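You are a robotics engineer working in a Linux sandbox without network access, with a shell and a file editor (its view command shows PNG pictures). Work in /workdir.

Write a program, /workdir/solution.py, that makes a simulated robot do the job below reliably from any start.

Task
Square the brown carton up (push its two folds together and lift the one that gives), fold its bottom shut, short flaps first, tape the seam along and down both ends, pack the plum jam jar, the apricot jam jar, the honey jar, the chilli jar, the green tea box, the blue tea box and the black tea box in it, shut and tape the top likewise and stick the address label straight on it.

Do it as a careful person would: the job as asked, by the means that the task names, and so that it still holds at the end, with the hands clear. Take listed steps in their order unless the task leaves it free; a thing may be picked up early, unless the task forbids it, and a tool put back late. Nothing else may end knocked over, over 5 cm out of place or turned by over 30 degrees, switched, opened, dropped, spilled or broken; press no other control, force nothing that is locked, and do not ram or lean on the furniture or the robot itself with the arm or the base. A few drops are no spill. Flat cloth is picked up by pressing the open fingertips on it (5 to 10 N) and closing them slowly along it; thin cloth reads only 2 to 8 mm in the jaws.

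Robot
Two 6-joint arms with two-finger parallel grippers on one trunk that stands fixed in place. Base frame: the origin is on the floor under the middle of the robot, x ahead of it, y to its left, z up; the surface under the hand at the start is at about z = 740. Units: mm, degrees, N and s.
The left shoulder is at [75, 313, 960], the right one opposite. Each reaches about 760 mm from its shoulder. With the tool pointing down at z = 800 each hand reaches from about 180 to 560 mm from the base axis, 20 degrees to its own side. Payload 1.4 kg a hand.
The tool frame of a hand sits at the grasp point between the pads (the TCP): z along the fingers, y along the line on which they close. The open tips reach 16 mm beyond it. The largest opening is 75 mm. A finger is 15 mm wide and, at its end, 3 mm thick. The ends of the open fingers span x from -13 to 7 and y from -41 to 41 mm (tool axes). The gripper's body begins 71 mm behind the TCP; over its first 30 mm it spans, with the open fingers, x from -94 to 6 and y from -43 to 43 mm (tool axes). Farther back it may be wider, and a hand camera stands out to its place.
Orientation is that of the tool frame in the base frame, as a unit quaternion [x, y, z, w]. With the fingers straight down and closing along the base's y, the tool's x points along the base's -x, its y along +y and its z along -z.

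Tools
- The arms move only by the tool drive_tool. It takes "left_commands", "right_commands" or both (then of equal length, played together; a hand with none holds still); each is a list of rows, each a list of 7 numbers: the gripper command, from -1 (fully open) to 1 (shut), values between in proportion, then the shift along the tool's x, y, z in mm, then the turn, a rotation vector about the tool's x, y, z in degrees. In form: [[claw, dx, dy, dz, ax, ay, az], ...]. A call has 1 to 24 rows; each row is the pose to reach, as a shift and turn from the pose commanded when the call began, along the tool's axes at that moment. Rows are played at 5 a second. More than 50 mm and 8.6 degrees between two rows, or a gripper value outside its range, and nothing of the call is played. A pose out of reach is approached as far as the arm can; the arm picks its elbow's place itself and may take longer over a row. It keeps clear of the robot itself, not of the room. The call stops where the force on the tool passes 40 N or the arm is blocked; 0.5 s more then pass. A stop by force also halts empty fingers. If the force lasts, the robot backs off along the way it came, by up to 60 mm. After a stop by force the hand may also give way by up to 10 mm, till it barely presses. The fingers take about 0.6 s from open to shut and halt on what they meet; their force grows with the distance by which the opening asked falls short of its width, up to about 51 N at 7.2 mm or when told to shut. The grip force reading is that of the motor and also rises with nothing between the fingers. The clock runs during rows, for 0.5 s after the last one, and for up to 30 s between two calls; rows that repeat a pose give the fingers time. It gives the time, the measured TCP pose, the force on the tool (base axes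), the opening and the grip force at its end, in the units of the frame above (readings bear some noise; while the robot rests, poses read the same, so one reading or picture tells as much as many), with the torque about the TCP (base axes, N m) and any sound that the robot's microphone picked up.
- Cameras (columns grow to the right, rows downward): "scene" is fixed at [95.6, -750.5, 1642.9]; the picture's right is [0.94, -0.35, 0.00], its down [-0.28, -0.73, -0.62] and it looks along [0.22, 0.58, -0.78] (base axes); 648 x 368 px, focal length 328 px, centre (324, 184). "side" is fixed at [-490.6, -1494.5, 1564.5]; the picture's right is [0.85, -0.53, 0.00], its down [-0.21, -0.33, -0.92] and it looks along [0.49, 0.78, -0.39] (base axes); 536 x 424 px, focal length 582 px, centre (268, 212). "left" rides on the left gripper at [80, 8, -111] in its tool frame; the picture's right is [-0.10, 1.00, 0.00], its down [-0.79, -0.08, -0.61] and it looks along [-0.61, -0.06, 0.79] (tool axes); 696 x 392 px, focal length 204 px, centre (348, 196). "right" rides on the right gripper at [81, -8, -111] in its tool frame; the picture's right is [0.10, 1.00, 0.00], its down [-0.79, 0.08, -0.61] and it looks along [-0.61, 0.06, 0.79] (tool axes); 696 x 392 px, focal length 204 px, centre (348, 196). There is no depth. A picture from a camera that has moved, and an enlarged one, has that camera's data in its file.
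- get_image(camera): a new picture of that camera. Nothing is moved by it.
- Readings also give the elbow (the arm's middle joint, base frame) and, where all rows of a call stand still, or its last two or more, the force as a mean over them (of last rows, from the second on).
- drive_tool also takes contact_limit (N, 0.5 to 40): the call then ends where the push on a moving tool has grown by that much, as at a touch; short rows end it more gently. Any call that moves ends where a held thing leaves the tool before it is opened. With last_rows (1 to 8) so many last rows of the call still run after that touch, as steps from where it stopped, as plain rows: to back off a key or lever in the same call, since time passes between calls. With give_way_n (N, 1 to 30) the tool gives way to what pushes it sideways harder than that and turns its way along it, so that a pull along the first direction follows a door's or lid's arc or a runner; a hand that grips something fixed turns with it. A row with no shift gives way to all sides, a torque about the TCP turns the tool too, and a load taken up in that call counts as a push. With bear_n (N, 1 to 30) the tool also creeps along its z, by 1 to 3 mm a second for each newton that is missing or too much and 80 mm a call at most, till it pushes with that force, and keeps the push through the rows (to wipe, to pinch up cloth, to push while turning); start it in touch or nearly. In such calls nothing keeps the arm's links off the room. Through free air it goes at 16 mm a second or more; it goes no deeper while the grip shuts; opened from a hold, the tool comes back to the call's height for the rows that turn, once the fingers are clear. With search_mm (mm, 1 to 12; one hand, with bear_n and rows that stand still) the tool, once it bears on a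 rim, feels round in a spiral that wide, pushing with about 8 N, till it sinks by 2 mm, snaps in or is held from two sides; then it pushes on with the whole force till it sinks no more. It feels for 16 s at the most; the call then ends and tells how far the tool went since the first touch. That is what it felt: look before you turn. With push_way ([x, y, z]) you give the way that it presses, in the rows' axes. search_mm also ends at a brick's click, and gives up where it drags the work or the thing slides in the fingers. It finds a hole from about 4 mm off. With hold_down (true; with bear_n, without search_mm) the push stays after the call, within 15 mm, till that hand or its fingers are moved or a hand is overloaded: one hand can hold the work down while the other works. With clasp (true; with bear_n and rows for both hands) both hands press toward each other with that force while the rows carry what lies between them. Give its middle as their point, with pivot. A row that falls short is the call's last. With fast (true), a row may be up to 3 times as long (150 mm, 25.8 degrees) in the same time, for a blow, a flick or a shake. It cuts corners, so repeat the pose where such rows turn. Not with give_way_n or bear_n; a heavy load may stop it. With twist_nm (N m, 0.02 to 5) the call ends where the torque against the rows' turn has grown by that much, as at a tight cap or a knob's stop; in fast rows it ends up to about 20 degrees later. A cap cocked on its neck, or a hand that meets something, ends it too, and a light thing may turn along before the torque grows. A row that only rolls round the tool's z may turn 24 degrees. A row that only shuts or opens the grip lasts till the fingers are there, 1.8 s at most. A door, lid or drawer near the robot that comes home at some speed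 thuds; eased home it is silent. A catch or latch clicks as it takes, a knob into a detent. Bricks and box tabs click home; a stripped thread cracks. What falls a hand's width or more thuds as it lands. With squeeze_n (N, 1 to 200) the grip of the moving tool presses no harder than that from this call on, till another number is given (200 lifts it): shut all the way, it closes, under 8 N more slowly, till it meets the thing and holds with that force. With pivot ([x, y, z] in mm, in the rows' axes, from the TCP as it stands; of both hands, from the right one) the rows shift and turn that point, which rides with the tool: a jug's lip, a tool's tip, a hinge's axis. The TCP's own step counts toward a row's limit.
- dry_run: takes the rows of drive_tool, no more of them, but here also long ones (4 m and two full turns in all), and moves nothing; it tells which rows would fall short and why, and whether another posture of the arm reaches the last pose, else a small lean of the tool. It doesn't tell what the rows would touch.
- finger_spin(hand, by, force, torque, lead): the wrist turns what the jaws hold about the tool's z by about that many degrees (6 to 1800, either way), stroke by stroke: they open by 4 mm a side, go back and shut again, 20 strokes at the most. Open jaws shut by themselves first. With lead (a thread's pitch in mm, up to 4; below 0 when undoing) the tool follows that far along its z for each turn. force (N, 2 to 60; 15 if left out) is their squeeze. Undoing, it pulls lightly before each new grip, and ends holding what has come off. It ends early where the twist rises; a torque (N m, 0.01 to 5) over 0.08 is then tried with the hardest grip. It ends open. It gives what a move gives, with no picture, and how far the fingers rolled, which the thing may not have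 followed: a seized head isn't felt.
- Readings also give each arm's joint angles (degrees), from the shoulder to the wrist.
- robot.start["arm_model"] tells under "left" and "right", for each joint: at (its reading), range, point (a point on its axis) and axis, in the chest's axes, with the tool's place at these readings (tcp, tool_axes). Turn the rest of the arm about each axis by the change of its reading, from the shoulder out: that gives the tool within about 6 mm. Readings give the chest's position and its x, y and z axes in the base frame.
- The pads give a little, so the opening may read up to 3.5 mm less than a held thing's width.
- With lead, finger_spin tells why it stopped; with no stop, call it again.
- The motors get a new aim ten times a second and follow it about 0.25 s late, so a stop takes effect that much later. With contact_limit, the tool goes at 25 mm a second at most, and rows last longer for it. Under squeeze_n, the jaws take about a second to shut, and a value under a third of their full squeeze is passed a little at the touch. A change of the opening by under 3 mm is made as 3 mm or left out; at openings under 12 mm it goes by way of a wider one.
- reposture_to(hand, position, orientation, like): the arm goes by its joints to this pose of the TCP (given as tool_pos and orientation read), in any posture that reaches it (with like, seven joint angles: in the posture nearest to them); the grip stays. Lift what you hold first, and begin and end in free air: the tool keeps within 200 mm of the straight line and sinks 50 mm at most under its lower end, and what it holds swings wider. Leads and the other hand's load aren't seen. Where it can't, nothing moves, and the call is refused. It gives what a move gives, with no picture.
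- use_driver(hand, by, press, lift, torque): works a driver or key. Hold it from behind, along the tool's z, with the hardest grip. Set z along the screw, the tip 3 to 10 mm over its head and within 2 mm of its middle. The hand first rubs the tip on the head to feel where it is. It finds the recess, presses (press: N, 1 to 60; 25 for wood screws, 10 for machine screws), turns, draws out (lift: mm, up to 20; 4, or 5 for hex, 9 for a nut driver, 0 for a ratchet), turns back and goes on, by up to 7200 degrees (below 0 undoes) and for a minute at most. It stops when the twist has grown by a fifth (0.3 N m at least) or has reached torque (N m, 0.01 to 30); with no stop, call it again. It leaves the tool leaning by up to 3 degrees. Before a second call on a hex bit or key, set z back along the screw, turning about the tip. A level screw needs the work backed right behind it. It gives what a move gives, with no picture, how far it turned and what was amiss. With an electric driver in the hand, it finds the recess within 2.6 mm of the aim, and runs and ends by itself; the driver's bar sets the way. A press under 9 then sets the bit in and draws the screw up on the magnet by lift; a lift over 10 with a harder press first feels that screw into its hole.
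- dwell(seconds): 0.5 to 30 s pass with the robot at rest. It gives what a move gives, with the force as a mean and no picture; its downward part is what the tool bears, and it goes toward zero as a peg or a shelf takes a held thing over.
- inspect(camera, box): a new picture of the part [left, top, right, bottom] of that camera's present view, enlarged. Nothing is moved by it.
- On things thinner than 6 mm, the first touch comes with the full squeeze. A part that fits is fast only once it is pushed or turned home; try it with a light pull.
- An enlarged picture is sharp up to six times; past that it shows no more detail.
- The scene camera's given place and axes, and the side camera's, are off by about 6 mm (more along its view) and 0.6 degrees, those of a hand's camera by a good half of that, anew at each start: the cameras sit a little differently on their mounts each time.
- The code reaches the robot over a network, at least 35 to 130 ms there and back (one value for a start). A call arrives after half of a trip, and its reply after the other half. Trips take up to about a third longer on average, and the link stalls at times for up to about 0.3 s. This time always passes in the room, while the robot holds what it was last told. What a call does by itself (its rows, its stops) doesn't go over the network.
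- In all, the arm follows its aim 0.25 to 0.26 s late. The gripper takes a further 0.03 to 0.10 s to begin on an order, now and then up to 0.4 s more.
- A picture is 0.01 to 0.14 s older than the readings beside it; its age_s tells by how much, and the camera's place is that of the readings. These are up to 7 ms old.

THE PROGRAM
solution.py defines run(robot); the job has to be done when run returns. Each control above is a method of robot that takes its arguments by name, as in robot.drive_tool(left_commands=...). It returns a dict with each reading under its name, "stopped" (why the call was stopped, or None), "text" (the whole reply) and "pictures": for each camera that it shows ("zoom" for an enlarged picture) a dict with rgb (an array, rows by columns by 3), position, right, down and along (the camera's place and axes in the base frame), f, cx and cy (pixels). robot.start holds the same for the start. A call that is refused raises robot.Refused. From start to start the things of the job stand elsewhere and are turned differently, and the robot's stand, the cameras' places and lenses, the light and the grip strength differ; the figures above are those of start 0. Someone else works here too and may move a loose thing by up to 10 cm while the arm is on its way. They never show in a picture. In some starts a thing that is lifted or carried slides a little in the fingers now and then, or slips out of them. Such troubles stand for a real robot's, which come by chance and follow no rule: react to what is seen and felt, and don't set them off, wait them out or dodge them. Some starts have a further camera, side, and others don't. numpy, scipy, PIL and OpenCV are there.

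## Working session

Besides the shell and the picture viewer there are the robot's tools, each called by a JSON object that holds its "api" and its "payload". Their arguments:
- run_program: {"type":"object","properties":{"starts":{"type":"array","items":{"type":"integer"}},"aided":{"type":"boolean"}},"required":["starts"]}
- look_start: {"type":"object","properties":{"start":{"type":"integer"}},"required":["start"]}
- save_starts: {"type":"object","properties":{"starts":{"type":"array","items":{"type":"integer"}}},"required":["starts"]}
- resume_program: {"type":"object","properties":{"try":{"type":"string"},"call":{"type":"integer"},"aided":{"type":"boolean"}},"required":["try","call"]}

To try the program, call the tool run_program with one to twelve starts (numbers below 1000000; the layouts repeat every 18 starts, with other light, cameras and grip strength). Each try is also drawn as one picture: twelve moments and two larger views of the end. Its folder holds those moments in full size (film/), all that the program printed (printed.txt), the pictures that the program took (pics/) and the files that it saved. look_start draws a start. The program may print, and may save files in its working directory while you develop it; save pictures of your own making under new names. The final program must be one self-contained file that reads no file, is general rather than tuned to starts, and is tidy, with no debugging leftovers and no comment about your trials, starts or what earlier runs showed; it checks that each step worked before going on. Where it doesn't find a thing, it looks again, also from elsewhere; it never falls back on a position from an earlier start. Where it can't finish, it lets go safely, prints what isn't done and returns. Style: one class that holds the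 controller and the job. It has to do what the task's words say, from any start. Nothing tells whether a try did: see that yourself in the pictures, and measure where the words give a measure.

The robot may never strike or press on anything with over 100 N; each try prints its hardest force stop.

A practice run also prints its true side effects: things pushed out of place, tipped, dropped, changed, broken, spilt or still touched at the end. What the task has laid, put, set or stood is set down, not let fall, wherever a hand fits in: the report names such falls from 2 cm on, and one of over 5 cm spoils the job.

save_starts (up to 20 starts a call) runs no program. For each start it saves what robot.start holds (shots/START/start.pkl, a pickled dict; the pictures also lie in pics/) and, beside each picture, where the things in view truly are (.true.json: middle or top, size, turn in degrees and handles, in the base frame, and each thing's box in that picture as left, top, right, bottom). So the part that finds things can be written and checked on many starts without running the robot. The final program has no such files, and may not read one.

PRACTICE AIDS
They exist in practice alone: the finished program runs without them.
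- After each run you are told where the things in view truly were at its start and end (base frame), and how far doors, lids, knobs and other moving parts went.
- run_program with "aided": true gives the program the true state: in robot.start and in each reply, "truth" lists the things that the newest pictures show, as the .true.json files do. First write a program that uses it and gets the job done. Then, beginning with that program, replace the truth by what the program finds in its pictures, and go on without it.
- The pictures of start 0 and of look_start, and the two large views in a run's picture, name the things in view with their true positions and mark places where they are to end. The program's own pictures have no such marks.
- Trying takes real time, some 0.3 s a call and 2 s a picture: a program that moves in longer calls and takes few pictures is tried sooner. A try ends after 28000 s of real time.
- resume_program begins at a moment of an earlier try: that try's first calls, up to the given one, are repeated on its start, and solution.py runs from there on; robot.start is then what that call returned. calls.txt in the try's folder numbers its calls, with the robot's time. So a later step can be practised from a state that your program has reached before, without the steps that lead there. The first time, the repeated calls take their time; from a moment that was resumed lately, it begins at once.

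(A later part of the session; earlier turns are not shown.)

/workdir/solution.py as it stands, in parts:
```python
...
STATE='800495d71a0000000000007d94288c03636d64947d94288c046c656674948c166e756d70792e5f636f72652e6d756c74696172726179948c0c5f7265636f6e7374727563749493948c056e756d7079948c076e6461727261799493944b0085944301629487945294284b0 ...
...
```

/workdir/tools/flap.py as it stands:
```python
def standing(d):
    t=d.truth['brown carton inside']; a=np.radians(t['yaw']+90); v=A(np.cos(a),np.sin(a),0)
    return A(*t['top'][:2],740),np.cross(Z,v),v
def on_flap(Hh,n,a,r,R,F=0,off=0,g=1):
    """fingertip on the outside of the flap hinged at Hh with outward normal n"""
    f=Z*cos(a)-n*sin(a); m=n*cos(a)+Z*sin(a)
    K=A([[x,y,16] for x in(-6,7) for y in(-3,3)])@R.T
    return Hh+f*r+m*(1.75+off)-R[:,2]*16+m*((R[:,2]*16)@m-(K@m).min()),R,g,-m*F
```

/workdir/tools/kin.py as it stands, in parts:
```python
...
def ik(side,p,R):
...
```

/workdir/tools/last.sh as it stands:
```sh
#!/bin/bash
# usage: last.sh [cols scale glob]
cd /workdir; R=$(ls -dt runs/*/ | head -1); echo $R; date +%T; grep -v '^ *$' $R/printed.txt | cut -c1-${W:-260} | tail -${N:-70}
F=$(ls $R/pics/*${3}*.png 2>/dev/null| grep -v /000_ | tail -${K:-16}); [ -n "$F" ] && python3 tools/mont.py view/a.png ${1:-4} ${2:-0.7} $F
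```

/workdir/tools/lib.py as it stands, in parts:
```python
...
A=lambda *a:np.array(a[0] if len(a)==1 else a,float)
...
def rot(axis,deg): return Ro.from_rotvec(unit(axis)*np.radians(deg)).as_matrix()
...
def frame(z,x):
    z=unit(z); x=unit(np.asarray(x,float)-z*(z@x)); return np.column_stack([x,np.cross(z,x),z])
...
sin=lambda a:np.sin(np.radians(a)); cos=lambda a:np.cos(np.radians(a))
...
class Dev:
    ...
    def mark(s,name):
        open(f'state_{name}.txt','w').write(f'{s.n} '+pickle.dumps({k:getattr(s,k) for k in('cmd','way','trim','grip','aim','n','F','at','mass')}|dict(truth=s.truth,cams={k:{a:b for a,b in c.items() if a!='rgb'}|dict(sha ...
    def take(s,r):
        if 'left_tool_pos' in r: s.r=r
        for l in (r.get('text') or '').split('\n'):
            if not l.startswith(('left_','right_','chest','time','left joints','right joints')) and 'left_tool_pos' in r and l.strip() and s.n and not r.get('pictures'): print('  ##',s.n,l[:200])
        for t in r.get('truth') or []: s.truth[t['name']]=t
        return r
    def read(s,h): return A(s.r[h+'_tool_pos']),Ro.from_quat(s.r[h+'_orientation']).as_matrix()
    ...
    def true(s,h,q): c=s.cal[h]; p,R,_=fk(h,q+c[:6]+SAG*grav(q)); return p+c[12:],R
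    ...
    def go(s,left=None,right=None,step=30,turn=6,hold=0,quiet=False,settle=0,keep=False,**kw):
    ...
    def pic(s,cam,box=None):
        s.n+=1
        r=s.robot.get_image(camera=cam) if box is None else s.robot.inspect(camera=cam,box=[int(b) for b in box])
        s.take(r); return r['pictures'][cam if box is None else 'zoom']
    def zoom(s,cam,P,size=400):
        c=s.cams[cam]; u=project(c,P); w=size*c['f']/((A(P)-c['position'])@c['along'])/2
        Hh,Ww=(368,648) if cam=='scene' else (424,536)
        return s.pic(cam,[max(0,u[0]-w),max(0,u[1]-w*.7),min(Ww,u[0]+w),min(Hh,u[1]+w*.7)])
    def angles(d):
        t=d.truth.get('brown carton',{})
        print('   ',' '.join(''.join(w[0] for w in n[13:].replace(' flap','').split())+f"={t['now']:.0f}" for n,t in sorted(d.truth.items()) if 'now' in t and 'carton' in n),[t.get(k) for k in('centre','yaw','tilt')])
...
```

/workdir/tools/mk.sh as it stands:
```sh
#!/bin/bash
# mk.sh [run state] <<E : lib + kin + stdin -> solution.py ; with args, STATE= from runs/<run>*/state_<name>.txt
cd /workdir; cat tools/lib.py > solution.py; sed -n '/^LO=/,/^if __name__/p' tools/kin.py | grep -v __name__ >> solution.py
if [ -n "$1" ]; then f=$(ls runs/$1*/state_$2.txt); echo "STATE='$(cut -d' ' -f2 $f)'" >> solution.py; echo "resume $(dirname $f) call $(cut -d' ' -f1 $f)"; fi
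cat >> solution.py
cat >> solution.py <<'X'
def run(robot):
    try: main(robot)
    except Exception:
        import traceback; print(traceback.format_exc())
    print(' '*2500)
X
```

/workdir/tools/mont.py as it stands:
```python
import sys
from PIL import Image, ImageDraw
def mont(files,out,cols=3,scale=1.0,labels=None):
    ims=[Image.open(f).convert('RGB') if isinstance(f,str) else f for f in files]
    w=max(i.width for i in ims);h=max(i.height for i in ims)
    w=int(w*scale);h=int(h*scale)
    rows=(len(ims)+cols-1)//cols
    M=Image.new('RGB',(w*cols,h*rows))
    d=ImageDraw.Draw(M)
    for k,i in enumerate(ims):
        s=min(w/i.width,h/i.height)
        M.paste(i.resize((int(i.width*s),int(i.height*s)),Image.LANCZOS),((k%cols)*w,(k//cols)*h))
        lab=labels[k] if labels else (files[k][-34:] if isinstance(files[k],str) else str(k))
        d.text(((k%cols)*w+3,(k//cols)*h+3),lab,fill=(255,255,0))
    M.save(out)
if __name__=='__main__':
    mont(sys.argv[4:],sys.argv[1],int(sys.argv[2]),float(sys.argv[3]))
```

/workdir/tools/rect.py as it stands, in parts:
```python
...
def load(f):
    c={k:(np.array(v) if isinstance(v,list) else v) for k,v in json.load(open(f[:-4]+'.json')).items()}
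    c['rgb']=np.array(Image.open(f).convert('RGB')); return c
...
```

View /workdir/view/a.png

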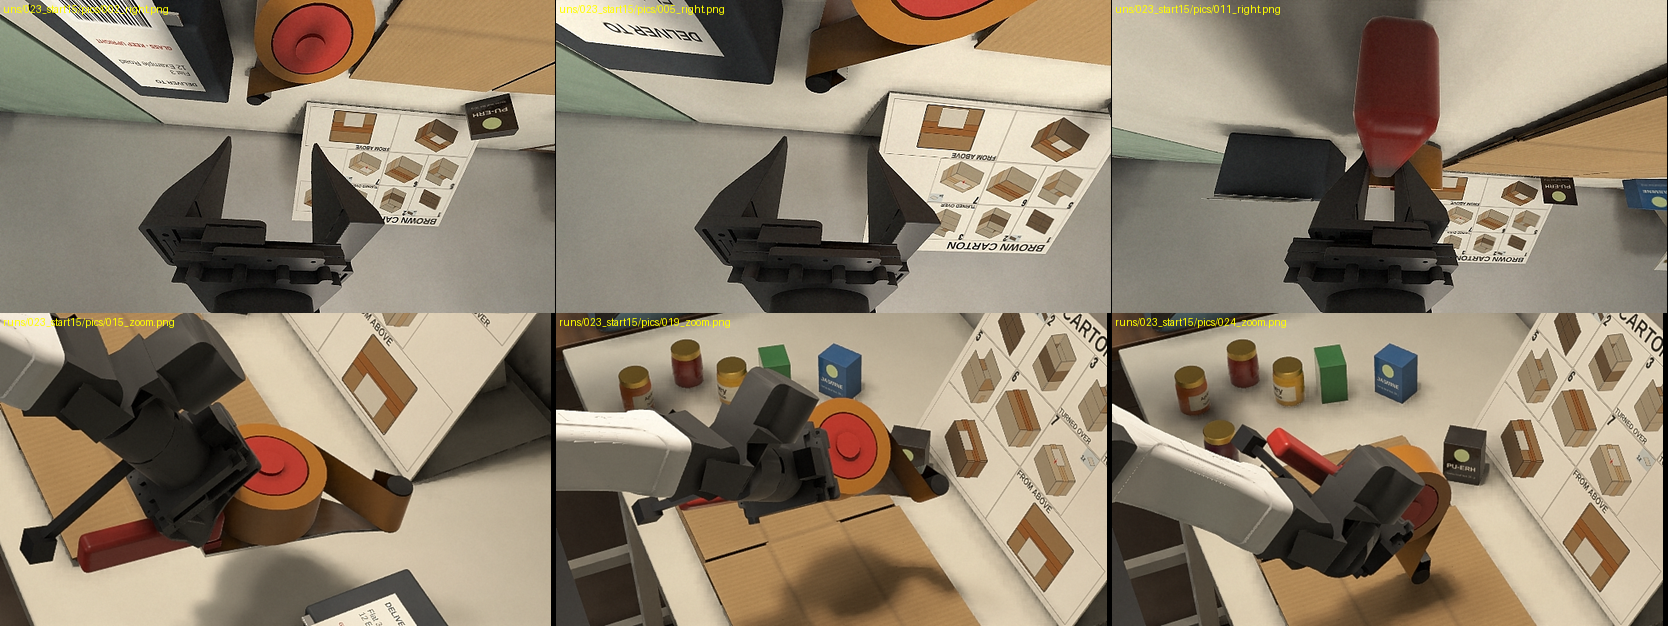

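View /workdir/view/b.png

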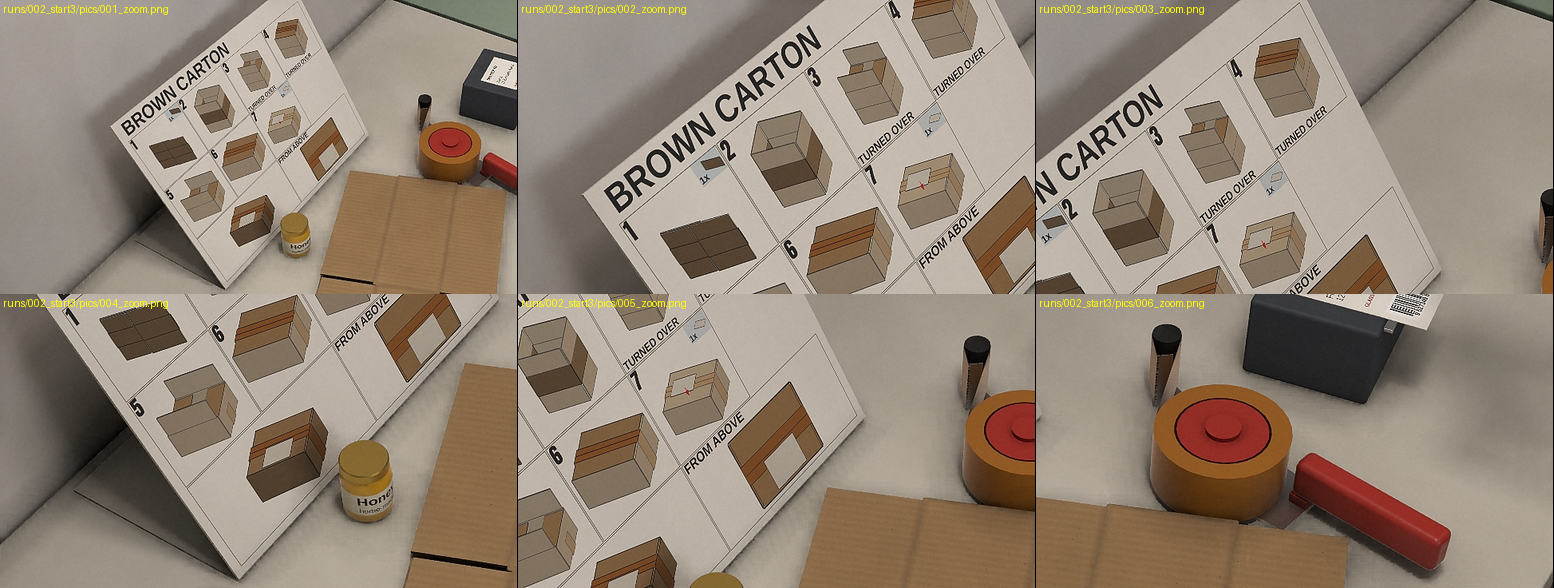

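```bash
cd /workdir && python3 tools/mont.py view/a.png 3 0.9 runs/025_start15/pics/{019,022,024,026,029,031}_zoom.png; grep -v "^STATE" runs/025_start15/solution.py | sed -n '/^def main/,$p' | head -40; grep -v '^ *$' runs/025_start15/printed.txt | cut -c1-220 | tail -22
```

```text
def main(robot):
    d=Dev(robot); G=A(383,-329,769); I=np.eye(3)
    p,R=hand_on_gun(G,I)
    d.go(right=[(p+A(-40,0,120),R),(p+A(-25,0,40),R),(p,R)],settle=1,step=20,quiet=True); d.go(right=(None,None,1),hold=4,quiet=True); d.pic('right')
    com=R.T@(A(105,15,0)-GRIP); d.mass['right']=(.45,com); rows=[];rhs=[]
    def log():
        q=d.q('right'); e=d.solve('right',*d.aim['right'])-q+push('right',q,Z*9.81*.45,com)
        b=push('right',q,Z*9.81,np.zeros(3)); M=np.column_stack([b]+[push('right',q,Z*9.81,100*a)-b for a in I]); rows.append(M*STIFF[:,None]**.5);rhs.append(e*STIFF**.5)
        d.pic('right'); t=d.truth['red tape gun']; G,RG=gun_now(d); print('gun err',RG.T@(A(t['handles'][0])-G),RG.T@(A(t['centre'])-G)-A(94,17,0))
    d.go(right=(p+Z*100,R),step=15,hold=2); log()
    t=-X
    d.go(right=gun_at(A(540,-100,860),t,35),step=20,turn=5,hold=2); log()
    d.go(right=gun_at(A(430,-100,820),t,90),step=20,turn=5,hold=2); log()
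    d.go(right=gun_at(A(540,-100,800),t,50),left=tip(A(463,80,800),rot(X,-20)@DOWN),step=20,turn=5,hold=2); log()
    x=np.linalg.lstsq(np.vstack(rows),np.hstack(rhs),rcond=None)[0]; print('mass',x[0]*1000,R@(x[1:]*100/x[0])+GRIP)
    d.go(left=tip(A(463,80,748),rot(X,-20)@DOWN,1,-12*Z),step=10); d.mark('ready')
    d.at['right']=R.T@(ROLLER-GRIP)
    def look(): d.zoom('scene',A(500,-100,800),350)
    for x,z,el,F in((540,765,50,0),(540,765,50,5),(500,765,50,5),(500,765,50,10),(460,765,50,10),(460,765,50,16),(420,765,50,16),(420,765,100,10),(400,820,100,0)):
        d.go(right=(*gun_at(A(x,-100,z),t,el),1,-F*Z),step=10,turn=4,hold=2); G,RG=gun_now(d); print('   roller',G+RG@ROLLER); look()
    print([n for n in d.truth if 'carton' not in n])
def run(robot):
    try: main(robot)
    except Exception:
        import traceback; print(traceback.format_exc())
    print(' '*2500)
   roller [ 499.6 -101.2  763.5]
[22] go t=34 r p=[368.4 -96.  927.9] e=[ 2.6 -3.  -2.2] r=[-0.4 -0.4 -0.6] F=[ 2.5 -0.4  5. ] w=21.8 q=[ 13   2 147 -16  55  98] 
   roller [ 463.6 -105.2  763.5]
[24] go t=35 r p=[365.4 -96.2 924.3] e=[-0.4 -3.2 -5.8] r=[-0.7 -0.1 -1. ] F=[1.2 0.  9.2] w=21.8 q=[ 13   2 148 -17  56  99] 
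   roller [ 459.6 -106.9  759.4]
  ## 26 stops so far: 1
  ## 26 stopped in row 6 (right hand): the arm was blocked; the commanded pose is now the measured one
[26] STOP t=38 l p=[447.2  93.2 762.8] e=[-15.8   7.7  -1.2] r=[1.9 3.4 0.2] F=[0.3 0.  4.1] w=0.0 q=[20 52 81 40 72 25] stopped in row 6 (right hand): the arm was blocked; the comm
[26] STOP t=38 r p=[328.9 -95.3 926.9] e=[0. 0. 0.] r=[0. 0. 0.] F=[-0.9 -1.2  0.4] w=21.8 q=[ 16  -7 156 -19  58 101] stopped in row 6 (right hand): the arm was blocked; the comm
Traceback (most recent call last):
  File "solution.py", line 199, in run
    try: main(robot)
         ~~~~^^^^^^^
  File "solution.py", line 196, in main
    d.go(right=(*gun_at(A(x,-100,z),t,el),1,-F*Z),step=10,turn=4,hold=2); G,RG=gun_now(d); print('   roller',G+RG@ROLLER); look()
    ~~~~^^^^^^^^^^^^^^^^^^^^^^^^^^^^^^^^^^^^^^^^^^^^^^^^^^^^^^^^^^^^^^^^
  File "solution.py", line 96, in go
    r=s.send(rows,**kw)
  File "solution.py", line 78, in send
    if r['stopped']: s.show('STOP'); raise RuntimeError(r['stopped'])
                                     ^^^^^^^^^^^^^^^^^^^^^^^^^^^^^^^^
RuntimeError: stopped in row 6 (right hand): the arm was blocked; the commanded pose is now the measured one
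```

View /workdir/view/a.png

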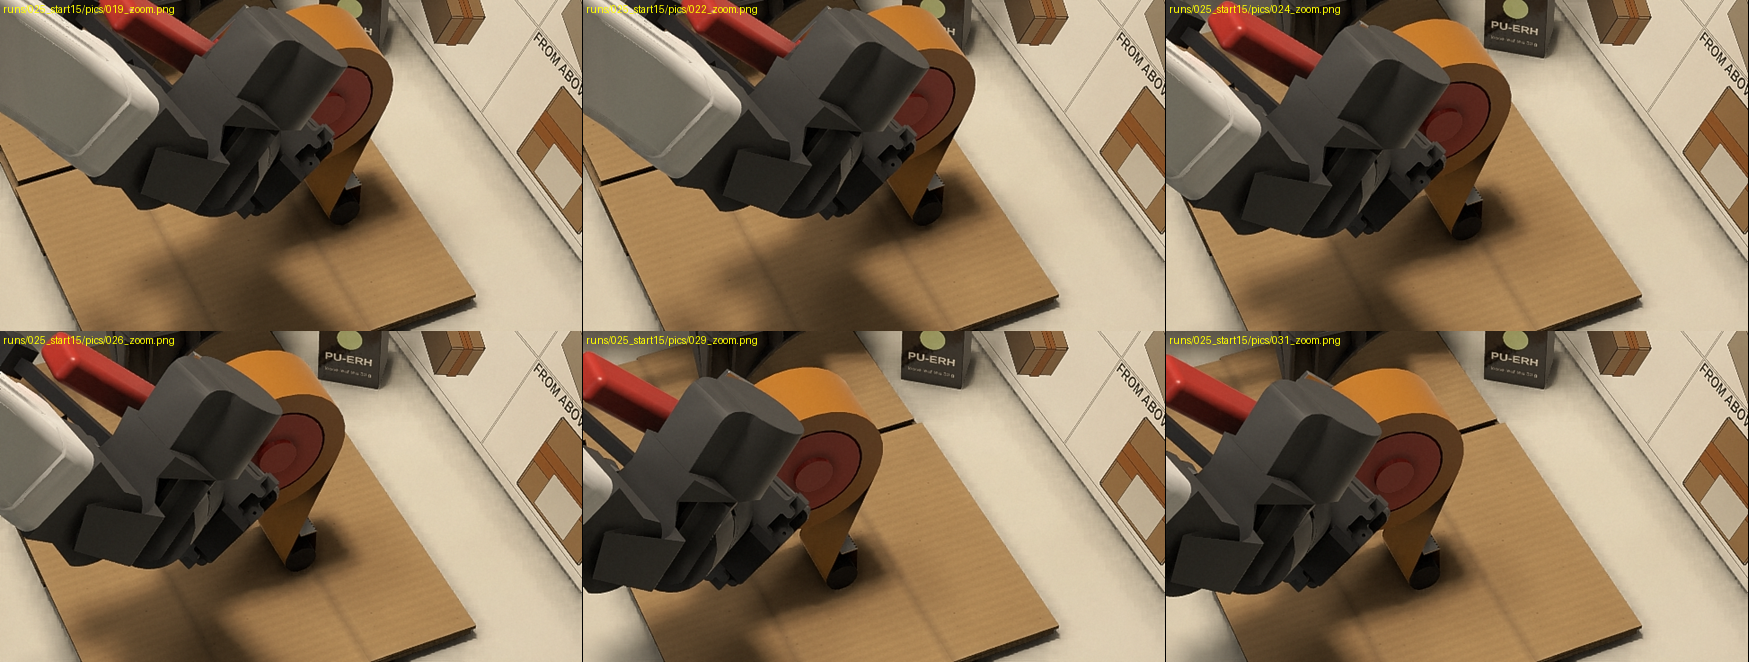

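```bash
cd /workdir && (cat tools/flap.py; cat <<'E'
def main(robot):
    d=Dev(robot,state=STATE); C,u,v=standing(d); print(C,u)
    def look(tag,z=0):
        d.zoom('scene',C+Z*200,450) if z else d.pic('scene')
        print(tag,end=''); d.angles()
    def dwell(t): d.n+=1;d.take(robot.dwell(seconds=t))
    S={'left':1,'right':-1}
    def both(L,r=66,off=0,F=0): return {h:[on_flap(C+s*u*118.3+Z*183.5-v*10,s*u,a,r,frame(-Z*cos(20)-s*u*sin(20)+v*.15,-s*u),F if a>0 else 0,off) for a in L] for h,s in S.items()}
    d.go(**both([-30,-10],off=10),hold=1)
    for top,hold in((112,0),(112,30),(112,60),(112,60),(140,0),(140,30)):
        d.go(**both(np.linspace(0,top,9),F=5),step=15,hold=1); look(f'at {top}',hold==0)
        for k in range(hold//30): dwell(30)
        if hold: look('  held')
        d.go(**both(range(top,-1,-14),off=8),step=20,quiet=True); look('   rest')
    dwell(30); look('later',1); d.mark('short')
E
) | tools/mk.sh 028 up
```

```text
resume runs/028_start15 call 43
```

{"api": "resume_program", "payload": {"try": "runs/028_start15", "call": 43, "aided": true}}

```text
start 15: the program ran to its end; ended at 334 s after 37 calls; force stops 0; side effects: none; picture: runs/030_start15/film.png
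truly, at the start (base frame, mm): brown carton middle [463.0, 70.0, 742.0], turned -90.0 degrees; plum jam jar middle [343.0, 237.0, 771.0], turned -158.0 degrees; brown carton inside top [418.0, 70.0, 828.0], turned -90.0 degrees; apricot jam jar middle [340.0, 377.0, 771.0], turned 73.0 degrees; honey jar middle [478.0, 342.0, 771.0], turned -95.0 degrees; chilli jar middle [429.0, 412.0, 771.0], turned 163.0 degrees; green tea box middle [541.0, 331.0, 774.0], turned 80.0 degrees; blue tea box middle [631.0, 294.0, 774.0], turned 121.0 degrees; black tea box middle [644.0, 83.0, 774.0], turned -38.0 degrees; address label middle [513.0, -455.0, 815.0], turned -90.0 degrees; brown carton back bottom flap middle [369.0, -100.0, 752.0], turned to 0.0 degrees (shut 90.0, open 0.0); brown carton front bottom flap middle [369.0, 70.0, 742.0], turned to 0.0 degrees (shut 90.0, open 0.0); brown carton right bottom flap middle [373.0, -135.0, 745.0], turned to -0.0 degrees (shut 90.0, open 0.0); brown carton left bottom flap middle [373.0, 105.0, 749.0], turned to 0.0 degrees (shut 90.0, open 0.0); brown carton back wall middle [463.0, -100.0, 752.0], turned to 178.0 degrees (shut 90.0, open 0.0); brown carton right wall middle [463.0, -135.0, 745.0], turned to 2.0 degrees (shut 90.0, open 0.0)
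truly, at the end (base frame, mm): brown carton middle [381.0, -10.0, 876.0], turned -88.0 degrees; plum jam jar middle [343.0, 237.0, 771.0], turned -158.0 degrees; brown carton inside top [467.0, -7.0, 921.0], turned -88.0 degrees; apricot jam jar middle [340.0, 377.0, 771.0], turned 73.0 degrees; honey jar middle [478.0, 342.0, 771.0], turned -95.0 degrees; chilli jar middle [429.0, 412.0, 771.0], turned 163.0 degrees; green tea box middle [541.0, 331.0, 774.0], turned 80.0 degrees; blue tea box middle [631.0, 294.0, 774.0], turned 121.0 degrees; black tea box middle [648.0, 82.0, 774.0], turned -33.0 degrees; address label middle [513.0, -455.0, 815.0], turned -90.0 degrees; brown carton left bottom flap middle [463.0, 73.0, 937.0], turned to 71.5 degrees (shut 90.0, open 0.0); brown carton right bottom flap middle [472.0, -89.0, 936.0], turned to 72.1 degrees (shut 90.0, open 0.0); brown carton front bottom flap middle [381.0, -10.0, 970.0], turned to 0.9 degrees (shut 90.0, open 0.0); brown carton right wall middle [473.0, -130.0, 876.0], turned to 88.8 degrees (shut 90.0, open 0.0); brown carton left wall middle [462.0, 113.0, 876.0], turned to 88.8 degrees (shut 90.0, open 0.0); brown carton back bottom flap middle [555.0, -6.0, 970.0], turned to -1.2 degrees (shut 90.0, open 0.0)
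truly, parts that move: brown carton back bottom flap turns from 90 (shut) to 0 (open) degrees: 0 at the start, -1.5 to 0 on the way, -1.2 at the end; brown carton front bottom flap turns from 90 (shut) to 0 (open) degrees: 0 at the start, -5.1 to 7.9 on the way, 0.9 at the end; brown carton right bottom flap turns from 90 (shut) to 0 (open) degrees: -0 at the start, -0 to 120.3 on the way, 72.1 at the end; brown carton left bottom flap turns from 90 (shut) to 0 (open) degrees: 0 at the start, 0 to 119 on the way, 71.5 at the end; brown carton back wall turns from 90 (shut) to 0 (open) degrees: 178 at the start, 90.2 to 178 on the way, 91.2 at the end; brown carton right wall turns from 90 (shut) to 0 (open) degrees: 2 at the start, 2 to 89.8 on the way, 88.8 at the end; brown carton left wall turns from 90 (shut) to 0 (open) degrees: 85.4 at the start, 85.4 to 89.8 on the way, 88.8 at the end; brown carton right top flap turns from 90 (shut) to 0 (open) degrees: 0 at the start, 0 to 0 on the way, -0 at the end
```

```bash
cd /workdir && tools/last.sh 3 0.8 zoom
```

```text
runs/030_start15/
10:26:16
[427. -13. 740.] [-0.1  1.   0. ]
[44] go t=76 l p=[405.8 139.5 997.9] e=[-0.8 -0.3 -2.2] r=[-0.  -0.3 -0.2] F=[-2.   1.4 -1.4] w=0.0 q=[ 12   4 102  56  73 108] 
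[44] go t=76 r p=[ 420.8 -164.3  998.9] e=[-1.8  2.7 -1.3] r=[0.1 0.5 0.2] F=[-0.4 -0.3 -1.2] w=0.0 q=[ 7 15 89 67 71 90] 
!! out of reach left [409.9  77.3 995.4] [ 22.   9.  97.  54.  75. 116.] [ 0.  1.  0. -0.  0. -4.]
[45] go t=80 l p=[409.6  52.5 913.2] e=[-1.9  6.1 -6.1] r=[-0.2  2.2 -5.3] F=[-0.4 -1.7  3.2] w=0.0 q=[ 25  17 106  39  74 117] 
[45] go t=80 r p=[415.4 -79.2 910.7] e=[-2.4 -5.4 -8.6] r=[-1.8  1.2 -0.5] F=[1.4 1.1 4.7] w=0.0 q=[ 21  21 102  46  76 104] 
at 112    bb=-2 bw=92 fb=-2 lb=114 lt=1 lw=88 rb=118 rt=0 rw=88 [[337.0, -13.0, 876.0], -88.0, 90]
!! out of reach left [411.5  46.5 919.4] [ 25.  16. 105.  38.  75. 116.] [ 1.  2.  0. -1.  0. -9.]
   rest    bb=-2 bw=93 fb=-1 lb=59 lt=1 lw=87 rb=61 rt=0 rw=87 [[342.0, -13.0, 876.0], -88.0, 90]
!! out of reach left [409.9  77.3 995.4] [ 22.   9.  97.  54.  75. 116.] [ 0.  1.  0. -0.  0. -4.]
[49] go t=87 l p=[402.5  53.1 908.9] e=[ -9.    6.6 -10.5] r=[ 0.7  3.3 -5.8] F=[-0.7 -0.5  5. ] w=0.0 q=[ 25  17 106  40  75 117] 
[49] go t=87 r p=[412.6 -81.3 909.9] e=[-5.2 -7.5 -9.5] r=[-2.6  1.6 -0.4] F=[-0.5  1.9  7.1] w=0.0 q=[ 21  21 102  46  76 104] 
at 112    bb=-2 bw=92 fb=-1 lb=118 lt=1 lw=88 rb=120 rt=0 rw=88 [[343.0, -13.0, 876.0], -88.0, 90]
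  held    bb=-1 bw=92 fb=-1 lb=118 lt=1 lw=88 rb=119 rt=0 rw=88 [[344.0, -13.0, 876.0], -88.0, 90]
!! out of reach left [411.5  46.5 919.4] [ 25.  16. 105.  38.  75. 116.] [ 1.  2.  0. -1.  0. -9.]
   rest    bb=-1 bw=92 fb=-1 lb=71 lt=1 lw=88 rb=72 rt=0 rw=88 [[348.0, -14.0, 876.0], -88.0, 90]
!! out of reach left [409.9  77.3 995.4] [ 22.   9.  97.  54.  75. 116.] [ 0.  1.  0. -0.  0. -4.]
[55] go t=124 l p=[401.1  55.2 909.7] e=[-10.4   8.7  -9.6] r=[ 1.   3.4 -5.7] F=[-0.6 -1.4  4.1] w=0.0 q=[ 25  16 106  41  75 116] 
[55] go t=124 r p=[410.6 -82.7 910.1] e=[-7.2 -8.9 -9.3] r=[-3.   1.5 -0.6] F=[-1.5  2.   5.4] w=0.0 q=[ 21  20 102  46  77 104] 
at 112    bb=-1 bw=92 fb=-1 lb=119 lt=1 lw=88 rb=120 rt=-0 rw=88 [[348.0, -14.0, 876.0], -88.0, 90]
  held    bb=-1 bw=92 fb=-1 lb=118 lt=1 lw=88 rb=120 rt=-0 rw=88 [[350.0, -14.0, 876.0], -88.0, 90]
!! out of reach left [411.5  46.5 919.4] [ 25.  16. 105.  38.  75. 116.] [ 1.  2.  0. -1.  0. -9.]
   rest    bb=-1 bw=92 fb=-1 lb=72 lt=1 lw=88 rb=72 rt=-0 rw=88 [[354.0, -13.0, 876.0], -88.0, 90]
!! out of reach left [409.9  77.3 995.4] [ 22.   9.  97.  54.  75. 116.] [ 0.  1.  0. -0.  0. -4.]
[62] go t=192 l p=[403.4  54.6 909.3] e=[ -8.1   8.1 -10.1] r=[ 1.   3.3 -5.9] F=[ 0.  -1.2  6.3] w=0.0 q=[ 25  17 106  40  75 116] 
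[62] go t=192 r p=[413.4 -82.5 910.1] e=[-4.4 -8.7 -9.3] r=[-2.9  1.6 -0.6] F=[-0.7  1.8  4.1] w=0.0 q=[ 21  21 101  47  77 104] 
at 112    bb=-1 bw=92 fb=-1 lb=119 lt=1 lw=88 rb=120 rt=-0 rw=88 [[355.0, -13.0, 876.0], -88.0, 90]
  held    bb=-1 bw=92 fb=-1 lb=118 lt=1 lw=88 rb=120 rt=-0 rw=88 [[356.0, -13.0, 876.0], -88.0, 90]
!! out of reach left [411.5  46.5 919.4] [ 25.  16. 105.  38.  75. 116.] [ 1.  2.  0. -1.  0. -9.]
   rest    bb=-1 bw=92 fb=-1 lb=72 lt=1 lw=88 rb=72 rt=-0 rw=88 [[359.0, -14.0, 876.0], -88.0, 90]
!! out of reach left [409.9  77.1 995.9] [ 22.   9.  96.  54.  75. 116.] [ 0.  1.  0. -0.  0. -4.]
[69] go t=261 l p=[425.7  52.4 938.6] e=[15.  -9.3 45.8] r=[-7.3 -3.6 -2.6] F=[ 1.3 -3.8  7.1] w=0.0 q=[ 23  13 110  31  70 119] 
[69] go t=261 r p=[436.4 -81.3 913.3] e=[17.8  7.7 20.6] r=[ 2.8 -4.5 -0.8] F=[-2.8  2.4 15.4] w=0.0 q=[ 19  20 105  36  73 103] 
at 140    bb=-1 bw=92 fb=-4 lb=102 lt=1 lw=88 rb=113 rt=-0 rw=88 [[377.0, -14.0, 875.0], -88.0, 89]
!! out of reach left [410.7  61.7 892.7] [ 23.  16. 112.  32.  75. 116.] [ 1.  1.  0. -1.  0. -7.]
   rest    bb=-1 bw=92 fb=-1 lb=72 lt=1 lw=88 rb=72 rt=-0 rw=88 [[375.0, -14.0, 876.0], -88.0, 90]
!! out of reach left [409.9  77.1 995.9] [ 22.   9.  96.  54.  75. 116.] [ 0.  1.  0. -0.  0. -4.]
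[73] go t=269 l p=[442.1  35.7 967.7] e=[ 31.4 -25.9  75. ] r=[-12.5  -8.3  -4. ] F=[ 1.5 -0.7 14.2] w=0.0 q=[ 23  13 107  27  67 119] 
[73] go t=269 r p=[452.8 -57.6 970.8] e=[34.2 31.3 78. ] r=[ 10.7 -11.1   0. ] F=[ 0.9  1.2 13. ] w=0.0 q=[ 19  17 101  33  68 105] 
at 140    bb=-1 bw=90 fb=8 lb=74 lt=1 lw=90 rb=72 rt=-0 rw=90 [[383.0, -13.0, 875.0], -87.0, 90]
  held    bb=-1 bw=90 fb=8 lb=74 lt=1 lw=90 rb=72 rt=-0 rw=90 [[383.0, -13.0, 875.0], -88.0, 90]
!! out of reach left [410.7  61.7 892.7] [ 23.  16. 112.  32.  75. 116.] [ 1.  1.  0. -1.  0. -7.]
   rest    bb=-1 bw=91 fb=1 lb=72 lt=1 lw=89 rb=72 rt=-0 rw=89 [[381.0, -10.0, 876.0], -88.0, 90]
later    bb=-1 bw=91 fb=1 lb=72 lt=1 lw=89 rb=72 rt=-0 rw=89 [[381.0, -10.0, 876.0], -88.0, 90]
```

```bash
cd /workdir
cat tools/summ.py; python3 - <<'E'
import json,glob,numpy as np
for i in range(18):
    T={}
    for f in glob.glob(f'/workdir/shots/{i}/pics/*.true.json'):
        j=json.load(open(f)); 
        for t in (j if isinstance(j,list) else j.get('things',j.get('truth',[]))): T[t['name']]=t
    g=T.get('red tape gun'); l=T.get('address label'); c=T['brown carton']
    print(i,'carton',c['centre'][:2],c['yaw'],'gun',g and (g['handles'][0][:2],g['yaw']),'label',l and (l['centre'],l['yaw']))
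E
ls shots/15 shots/15/pics
```

```text
import pickle,json,glob
for i in range(18):
    s=pickle.load(open(f'shots/{i}/start.pkl','rb'))
    T={}
    for f in glob.glob(f'shots/{i}/pics/*.true.json'):
        for t in json.load(open(f))['things']: T[t['name']]=t
    print('==',i,s['left_tool_pos'],s['right_tool_pos'],s['chest position'],s['chest axes'][0], {c:(p['rgb'].shape[:2],round(p['f']),list(map(int,p['position']))) for c,p in s['pictures'].items() if c in('scene','side')}, s['pictures']['left']['f'], s['pictures']['left']['rgb'].shape)
    for n,t in T.items():
        if 'flap' in n or 'wall' in n: continue
        print('   ',n,t.get('centre',t.get('top')),t.get('size'),t.get('yaw'))
0 carton [340.0, -42.0] -74.0 gun None label ([339.0, -590.0, 815.0], -91.0)
shots/15:
pics
start.pkl

shots/15/pics:
000_left.json
000_left.png
000_left.true.json
000_right.json
000_right.png
000_right.true.json
000_scene.json
000_scene.png
000_scene.true.json
000_side.json
000_side.png
000_side.true.jsonTraceback (most recent call last):
  File "<stdin>", line 7, in <module>
KeyError: 'brown carton'
```

```bash
cd /workdir && cat > tools/lay.py <<'E'
import json,glob,numpy as np
def layout(i):
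    T={}
    for f in glob.glob(f'/workdir/shots/{i}/pics/*.true.json'):
        for t in json.load(open(f))['things']: T[t['name']]=t
    return T
if __name__=='__main__':
  for i in range(18):
    T=layout(i); g=T.get('red tape gun'); l=T.get('address label'); c=T.get('brown carton'); n=T.get('brown carton inside')
    f=lambda p:'%4d,%4d'%tuple(p[:2])
    print(i,'C',c and f(c['centre'])+' %d'%c['yaw'],'| G',g and f(g['handles'][0])+' %d'%g['yaw'],'| L',l and f(l['centre'])+' %d'%l['yaw'],'|',' '.join(f(t['centre']).replace(' ','') for k,t in T.items() if k.endswith(('jar','box'))))
E
python3 tools/lay.py; ls view; sed -n 1,30p tools/topviews.py
```

```text
0 C  340, -42 -74 | G None | L  339,-590 -91 | 339,149 302,310 528,221 422,285 441,155 619,256 574,5
1 C None | G None | L  413,-355 -90 | 213,329 521,484 236,524 415,521 472,347 248,419 352,324
2 C  463, 120 -90 | G None | L  513,-405 -90 | 420,466 299,348 637,310 461,327 546,477 309,432 541,305
3 C  433,  60 -69 | G  399,-276 -10 | L  502,-470 -82 | 577,293 367,268 648,29 445,300 702,288 409,435 600,420
4 C  352,  57 -67 | G None | L  575,-469 -109 | 350,286 279,425 551,308 605,229 582,391 441,355 454,469
5 C  422, 103 -85 | G None | L  466,-423 -110 | 363,280 374,532 360,376 446,463 550,292 444,362 555,452
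6 C  402, -50 -75 | G None | L  400,-599 -92 | 447,350 338,151 434,145 620,211 277,284 560,71 411,245
7 C  406,  73 -84 | G None | L  443,-494 -55 | 402,344 382,265 503,375 545,247 468,256 669,217 648,313
8 C  460,   5 -79 | G None | L  558,-545 -124 | 401,357 406,225 493,258 735,208 531,401 565,302 633,183
9 C  394,  58 -81 | G None | L  540,-483 -63 | 442,315 352,262 725,286 485,451 629,154 588,372 351,364
10 C None | G None | L  561,-427 -99 | 373,320 401,516 674,235 374,409 749,303 610,432 471,311
11 C  363,  70 -90 | G None | L  413,-455 -90 | 265,231 247,410 244,335 457,430 403,331 482,348 575,246
12 C  376,  16 -85 | G None | L  369,-512 -110 | 199,187 191,31 370,303 470,205 375,422 248,299 298,209
13 C  463, 120 -90 | G None | L  513,-405 -90 | 370,307 459,485 683,284 640,175 649,94 625,387 533,327
14 C None | G None | L  563,-405 -90 | 390,351 368,451 540,272 695,157 752,257 489,421 679,366
15 C  463,  70 -90 | G None | L  513,-455 -90 | 343,237 340,377 478,342 429,412 541,331 631,294 644,83
16 C  364, 111 -71 | G None | L  421,-445 -94 | 413,388 387,463 369,288 287,365 517,362 582,191 451,553
17 C  487,  93 -103 | G None | L  444,-462 -93 | 324,286 441,319 424,409 590,366 292,94 547,285 677,331
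a.png
b.png
ba13.pkl
ba15.pkl
fit11.pkl
fit13.pkl
fit15.pkl
true13.pkl
true15.pkl
import sys;sys.path.insert(0,'tools')
from rect import *
import glob
ims=[]
for i in range(18):
    c=load(f'shots/{i}/pics/000_scene.png')
    T={}
    for f in glob.glob(f'shots/{i}/pics/*.true.json'):
        for t in json.load(open(f))['things']: T[t['name']]=t
    s=.31
    im=rect3(c,(0,0,760),(0,-1,0),(1,0,0),-650,700,100,850,s=s,grid=0);d=ImageDraw.Draw(im)
    px=lambda x,y:((-y+650)*s,(850-x)*s)
    for n,t in T.items():
        if 'jar' in n or 'box' in n:
            a,b=px(*t['centre'][:2]);d.ellipse([a-8,b-8,a+8,b+8],outline=(255,0,255))
    for y in(300,-300):
        a,b=px(60,y);d.ellipse([a-500*s,b-500*s,a+500*s,b+500*s],outline=(0,255,255))
    d.text((3,3),str(i),fill=(255,255,0));ims.append(im)
w,h=ims[0].size;M=Image.new('RGB',(w*3,h*6))
for i,im in enumerate(ims):M.paste(im,(i%3*w,i//3*h))
M.save('view/a.png')
```

```bash
cd /workdir && python3 tools/topviews.py
```

```text
(no output)
```

View /workdir/view/a.png

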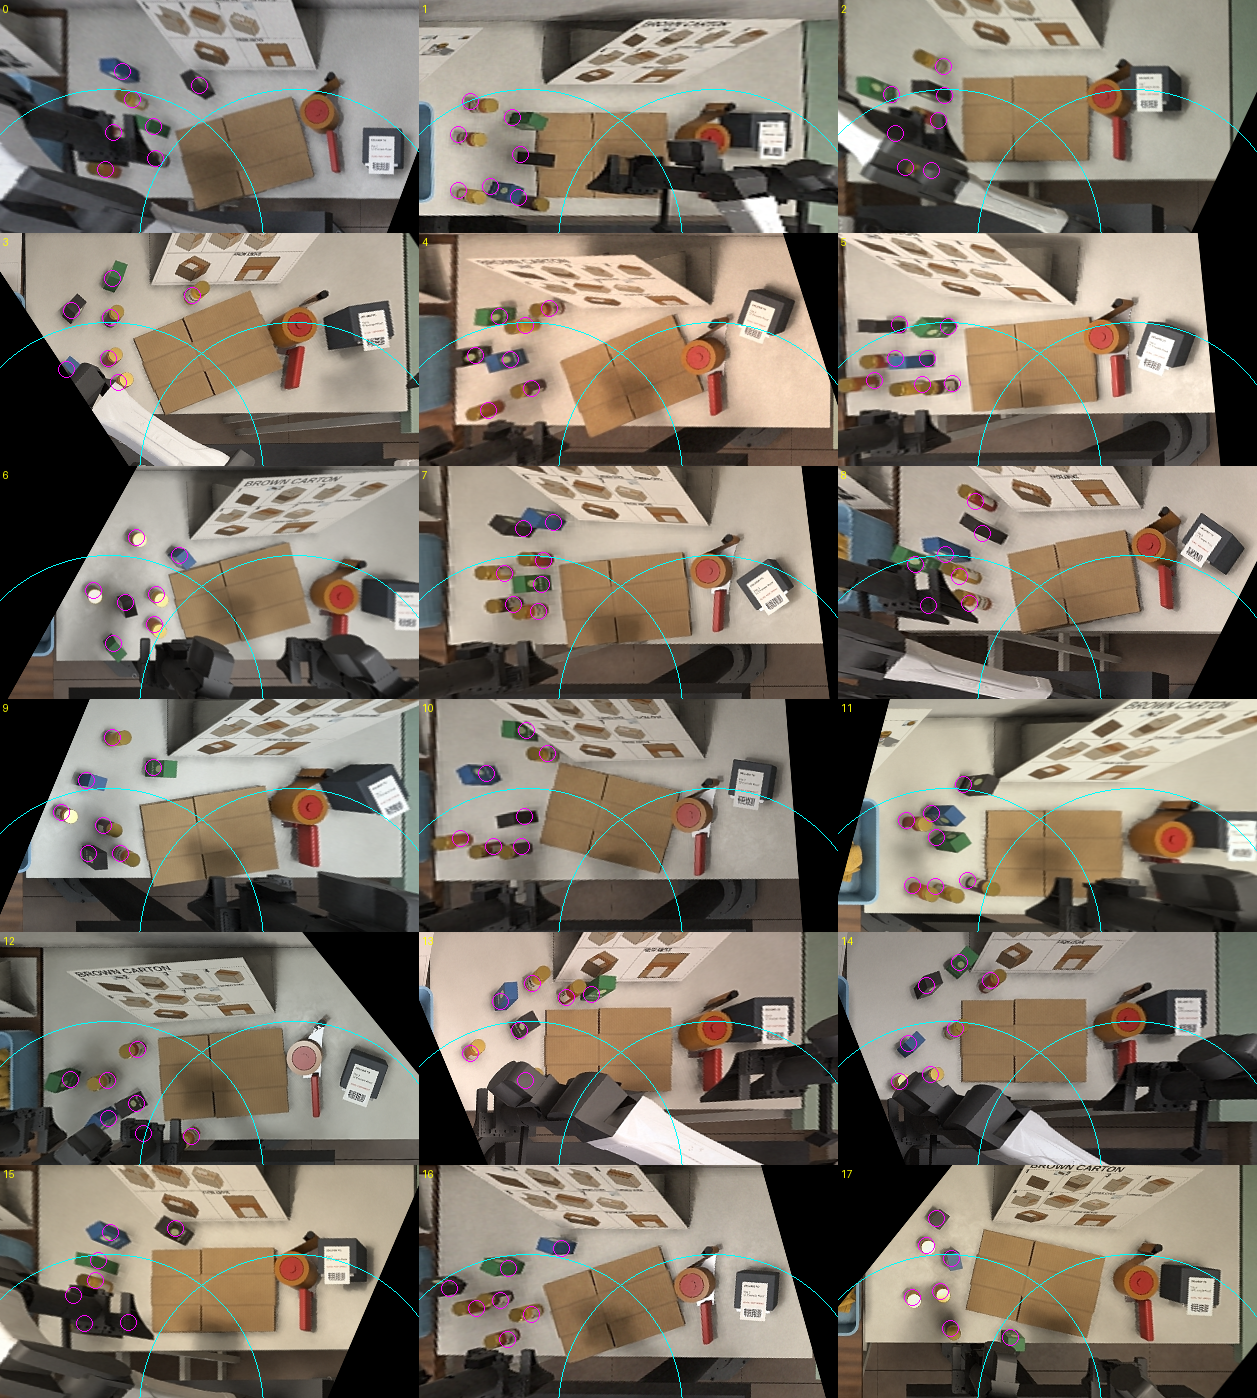

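```bash
cd /workdir && cat > /tmp/s2.py <<'E'
import sys; sys.path.insert(0,'/workdir/tools')
exec(open('/workdir/tools/lib.py').read()); from kin import *
ROLLER=A(231,-34,0)
def marg(C,yaw,top,beta,gx=48,e0=92,e1=30):
    t=rot(Z,yaw)@Y; out=[]
    path=[(-132,-45,e0),(-132,0,e0),(-120,12,e0),(-60,12,70),(0,12,55),(120,12,e1),(132,0,e1),(132,-55,e1),(140,-55,e1+35)]
    for s,z,e in path:
        RG=frame(np.cross(Z,t),-(t*cos(e)+Z*sin(e))); G=A(*C,top+z)+t*s-RG@ROLLER
        p=G+RG@A(gx,0,-7); R=RG@frame(A(sin(beta),0,-cos(beta)),X)
        q,m=ik('right',p,R); out.append((min(m,q[2]-25),q))
    k=int(np.argmin([o[0] for o in out])); return out[k][0],k,out[k][1].round()
for top in(927,841):
  for beta in(0,15,30):
    for yaw in(0,15,30,45):
        print(top,beta,yaw,' | '.join('%d,%d: %3d k%d'%(x,y,*marg((x,y),yaw,top,beta)[:2]) for x in(400,450) for y in(-120,-60,0)))
E
python3 /tmp/s2.py
```

```text
927 0 0 400,-120:  18 k6 | 400,-60:  16 k6 | 400,0: -38 k6 | 450,-120:  23 k6 | 450,-60:  -6 k6 | 450,0: -54 k6
927 0 15 400,-120:  26 k6 | 400,-60:  24 k6 | 400,0:  23 k6 | 450,-120:  32 k6 | 450,-60:  30 k6 | 450,0:  17 k6
927 0 30 400,-120:  26 k7 | 400,-60:  33 k7 | 400,0:  33 k6 | 450,-120:  27 k7 | 450,-60:  34 k7 | 450,0:  39 k6
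927 0 45 400,-120:  19 k7 | 400,-60:  24 k7 | 400,0:  30 k7 | 450,-120:  20 k7 | 450,-60:  24 k7 | 450,0:  31 k7
927 15 0 400,-120: -11 k6 | 400,-60: -71 k6 | 400,0: -136 k6 | 450,-120: -11 k6 | 450,-60: -69 k6 | 450,0: -129 k6
927 15 15 400,-120:  14 k6 | 400,-60:  13 k6 | 400,0: -36 k6 | 450,-120:  19 k6 | 450,-60:  16 k6 | 450,0: -40 k6
927 15 30 400,-120:  22 k6 | 400,-60:  21 k6 | 400,0:  20 k6 | 450,-120:  28 k6 | 450,-60:  27 k6 | 450,0:  25 k6
927 15 45 400,-120:  29 k6 | 400,-60:  29 k6 | 400,0:  29 k6 | 450,-120:  38 k6 | 450,-60:  37 k6 | 450,0:  36 k6
927 30 0 400,-120: -126 k6 | 400,-60: -185 k6 | 400,0: -244 k6 | 450,-120: -127 k6 | 450,-60: -188 k6 | 450,0: -249 k6
927 30 15 400,-120: -29 k6 | 400,-60: -90 k6 | 400,0: -150 k6 | 450,-120: -20 k6 | 450,-60: -80 k6 | 450,0: -141 k6
927 30 30 400,-120:  15 k6 | 400,-60:  15 k6 | 400,0: -41 k6 | 450,-120:  19 k6 | 450,-60:  18 k6 | 450,0: -32 k6
927 30 45 400,-120:  20 k6 | 400,-60:  20 k6 | 400,0:  20 k6 | 450,-120:  26 k6 | 450,-60:  25 k6 | 450,0:  25 k6
841 0 0 400,-120:   4 k0 | 400,-60:   7 k0 | 400,0: -28 k7 | 450,-120:  14 k0 | 450,-60:  11 k7 | 450,0: -44 k7
841 0 15 400,-120:  15 k0 | 400,-60:  15 k0 | 400,0:  18 k0 | 450,-120:  21 k0 | 450,-60:  21 k0 | 450,0:  22 k0
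841 0 30 400,-120:   8 k7 | 400,-60:  18 k7 | 400,0:  22 k0 | 450,-120:  10 k7 | 450,-60:  20 k7 | 450,0:  25 k0
841 0 45 400,-120:  -5 k7 | 400,-60:   4 k7 | 400,0:  14 k7 | 450,-120:  -4 k7 | 450,-60:   5 k7 | 450,0:  15 k7
841 15 0 400,-120:   8 k6 | 400,-60: -49 k6 | 400,0: -116 k6 | 450,-120:   9 k6 | 450,-60: -49 k6 | 450,0: -110 k6
841 15 15 400,-120:  14 k6 | 400,-60:  13 k6 | 400,0: -16 k6 | 450,-120:  19 k6 | 450,-60:  18 k6 | 450,0: -21 k6
841 15 30 400,-120:  22 k6 | 400,-60:  21 k6 | 400,0:  20 k6 | 450,-120:  28 k6 | 450,-60:  27 k6 | 450,0:  25 k6
841 15 45 400,-120:  24 k8 | 400,-60:  29 k6 | 400,0:  29 k6 | 450,-120:  21 k7 | 450,-60:  30 k7 | 450,0:  36 k6
841 30 0 400,-120: -102 k6 | 400,-60: -164 k6 | 400,0: -225 k6 | 450,-120: -103 k6 | 450,-60: -166 k6 | 450,0: -229 k6
841 30 15 400,-120: -11 k6 | 400,-60: -64 k6 | 400,0: -127 k6 | 450,-120:   7 k6 | 450,-60: -55 k6 | 450,0: -118 k6
841 30 30 400,-120:  15 k6 | 400,-60:  15 k6 | 400,0: -14 k6 | 450,-120:  19 k6 | 450,-60:  18 k6 | 450,0: -11 k6
841 30 45 400,-120:  20 k6 | 400,-60:  20 k6 | 400,0:  20 k6 | 450,-120:  26 k6 | 450,-60:  25 k6 | 450,0:  25 k6
```

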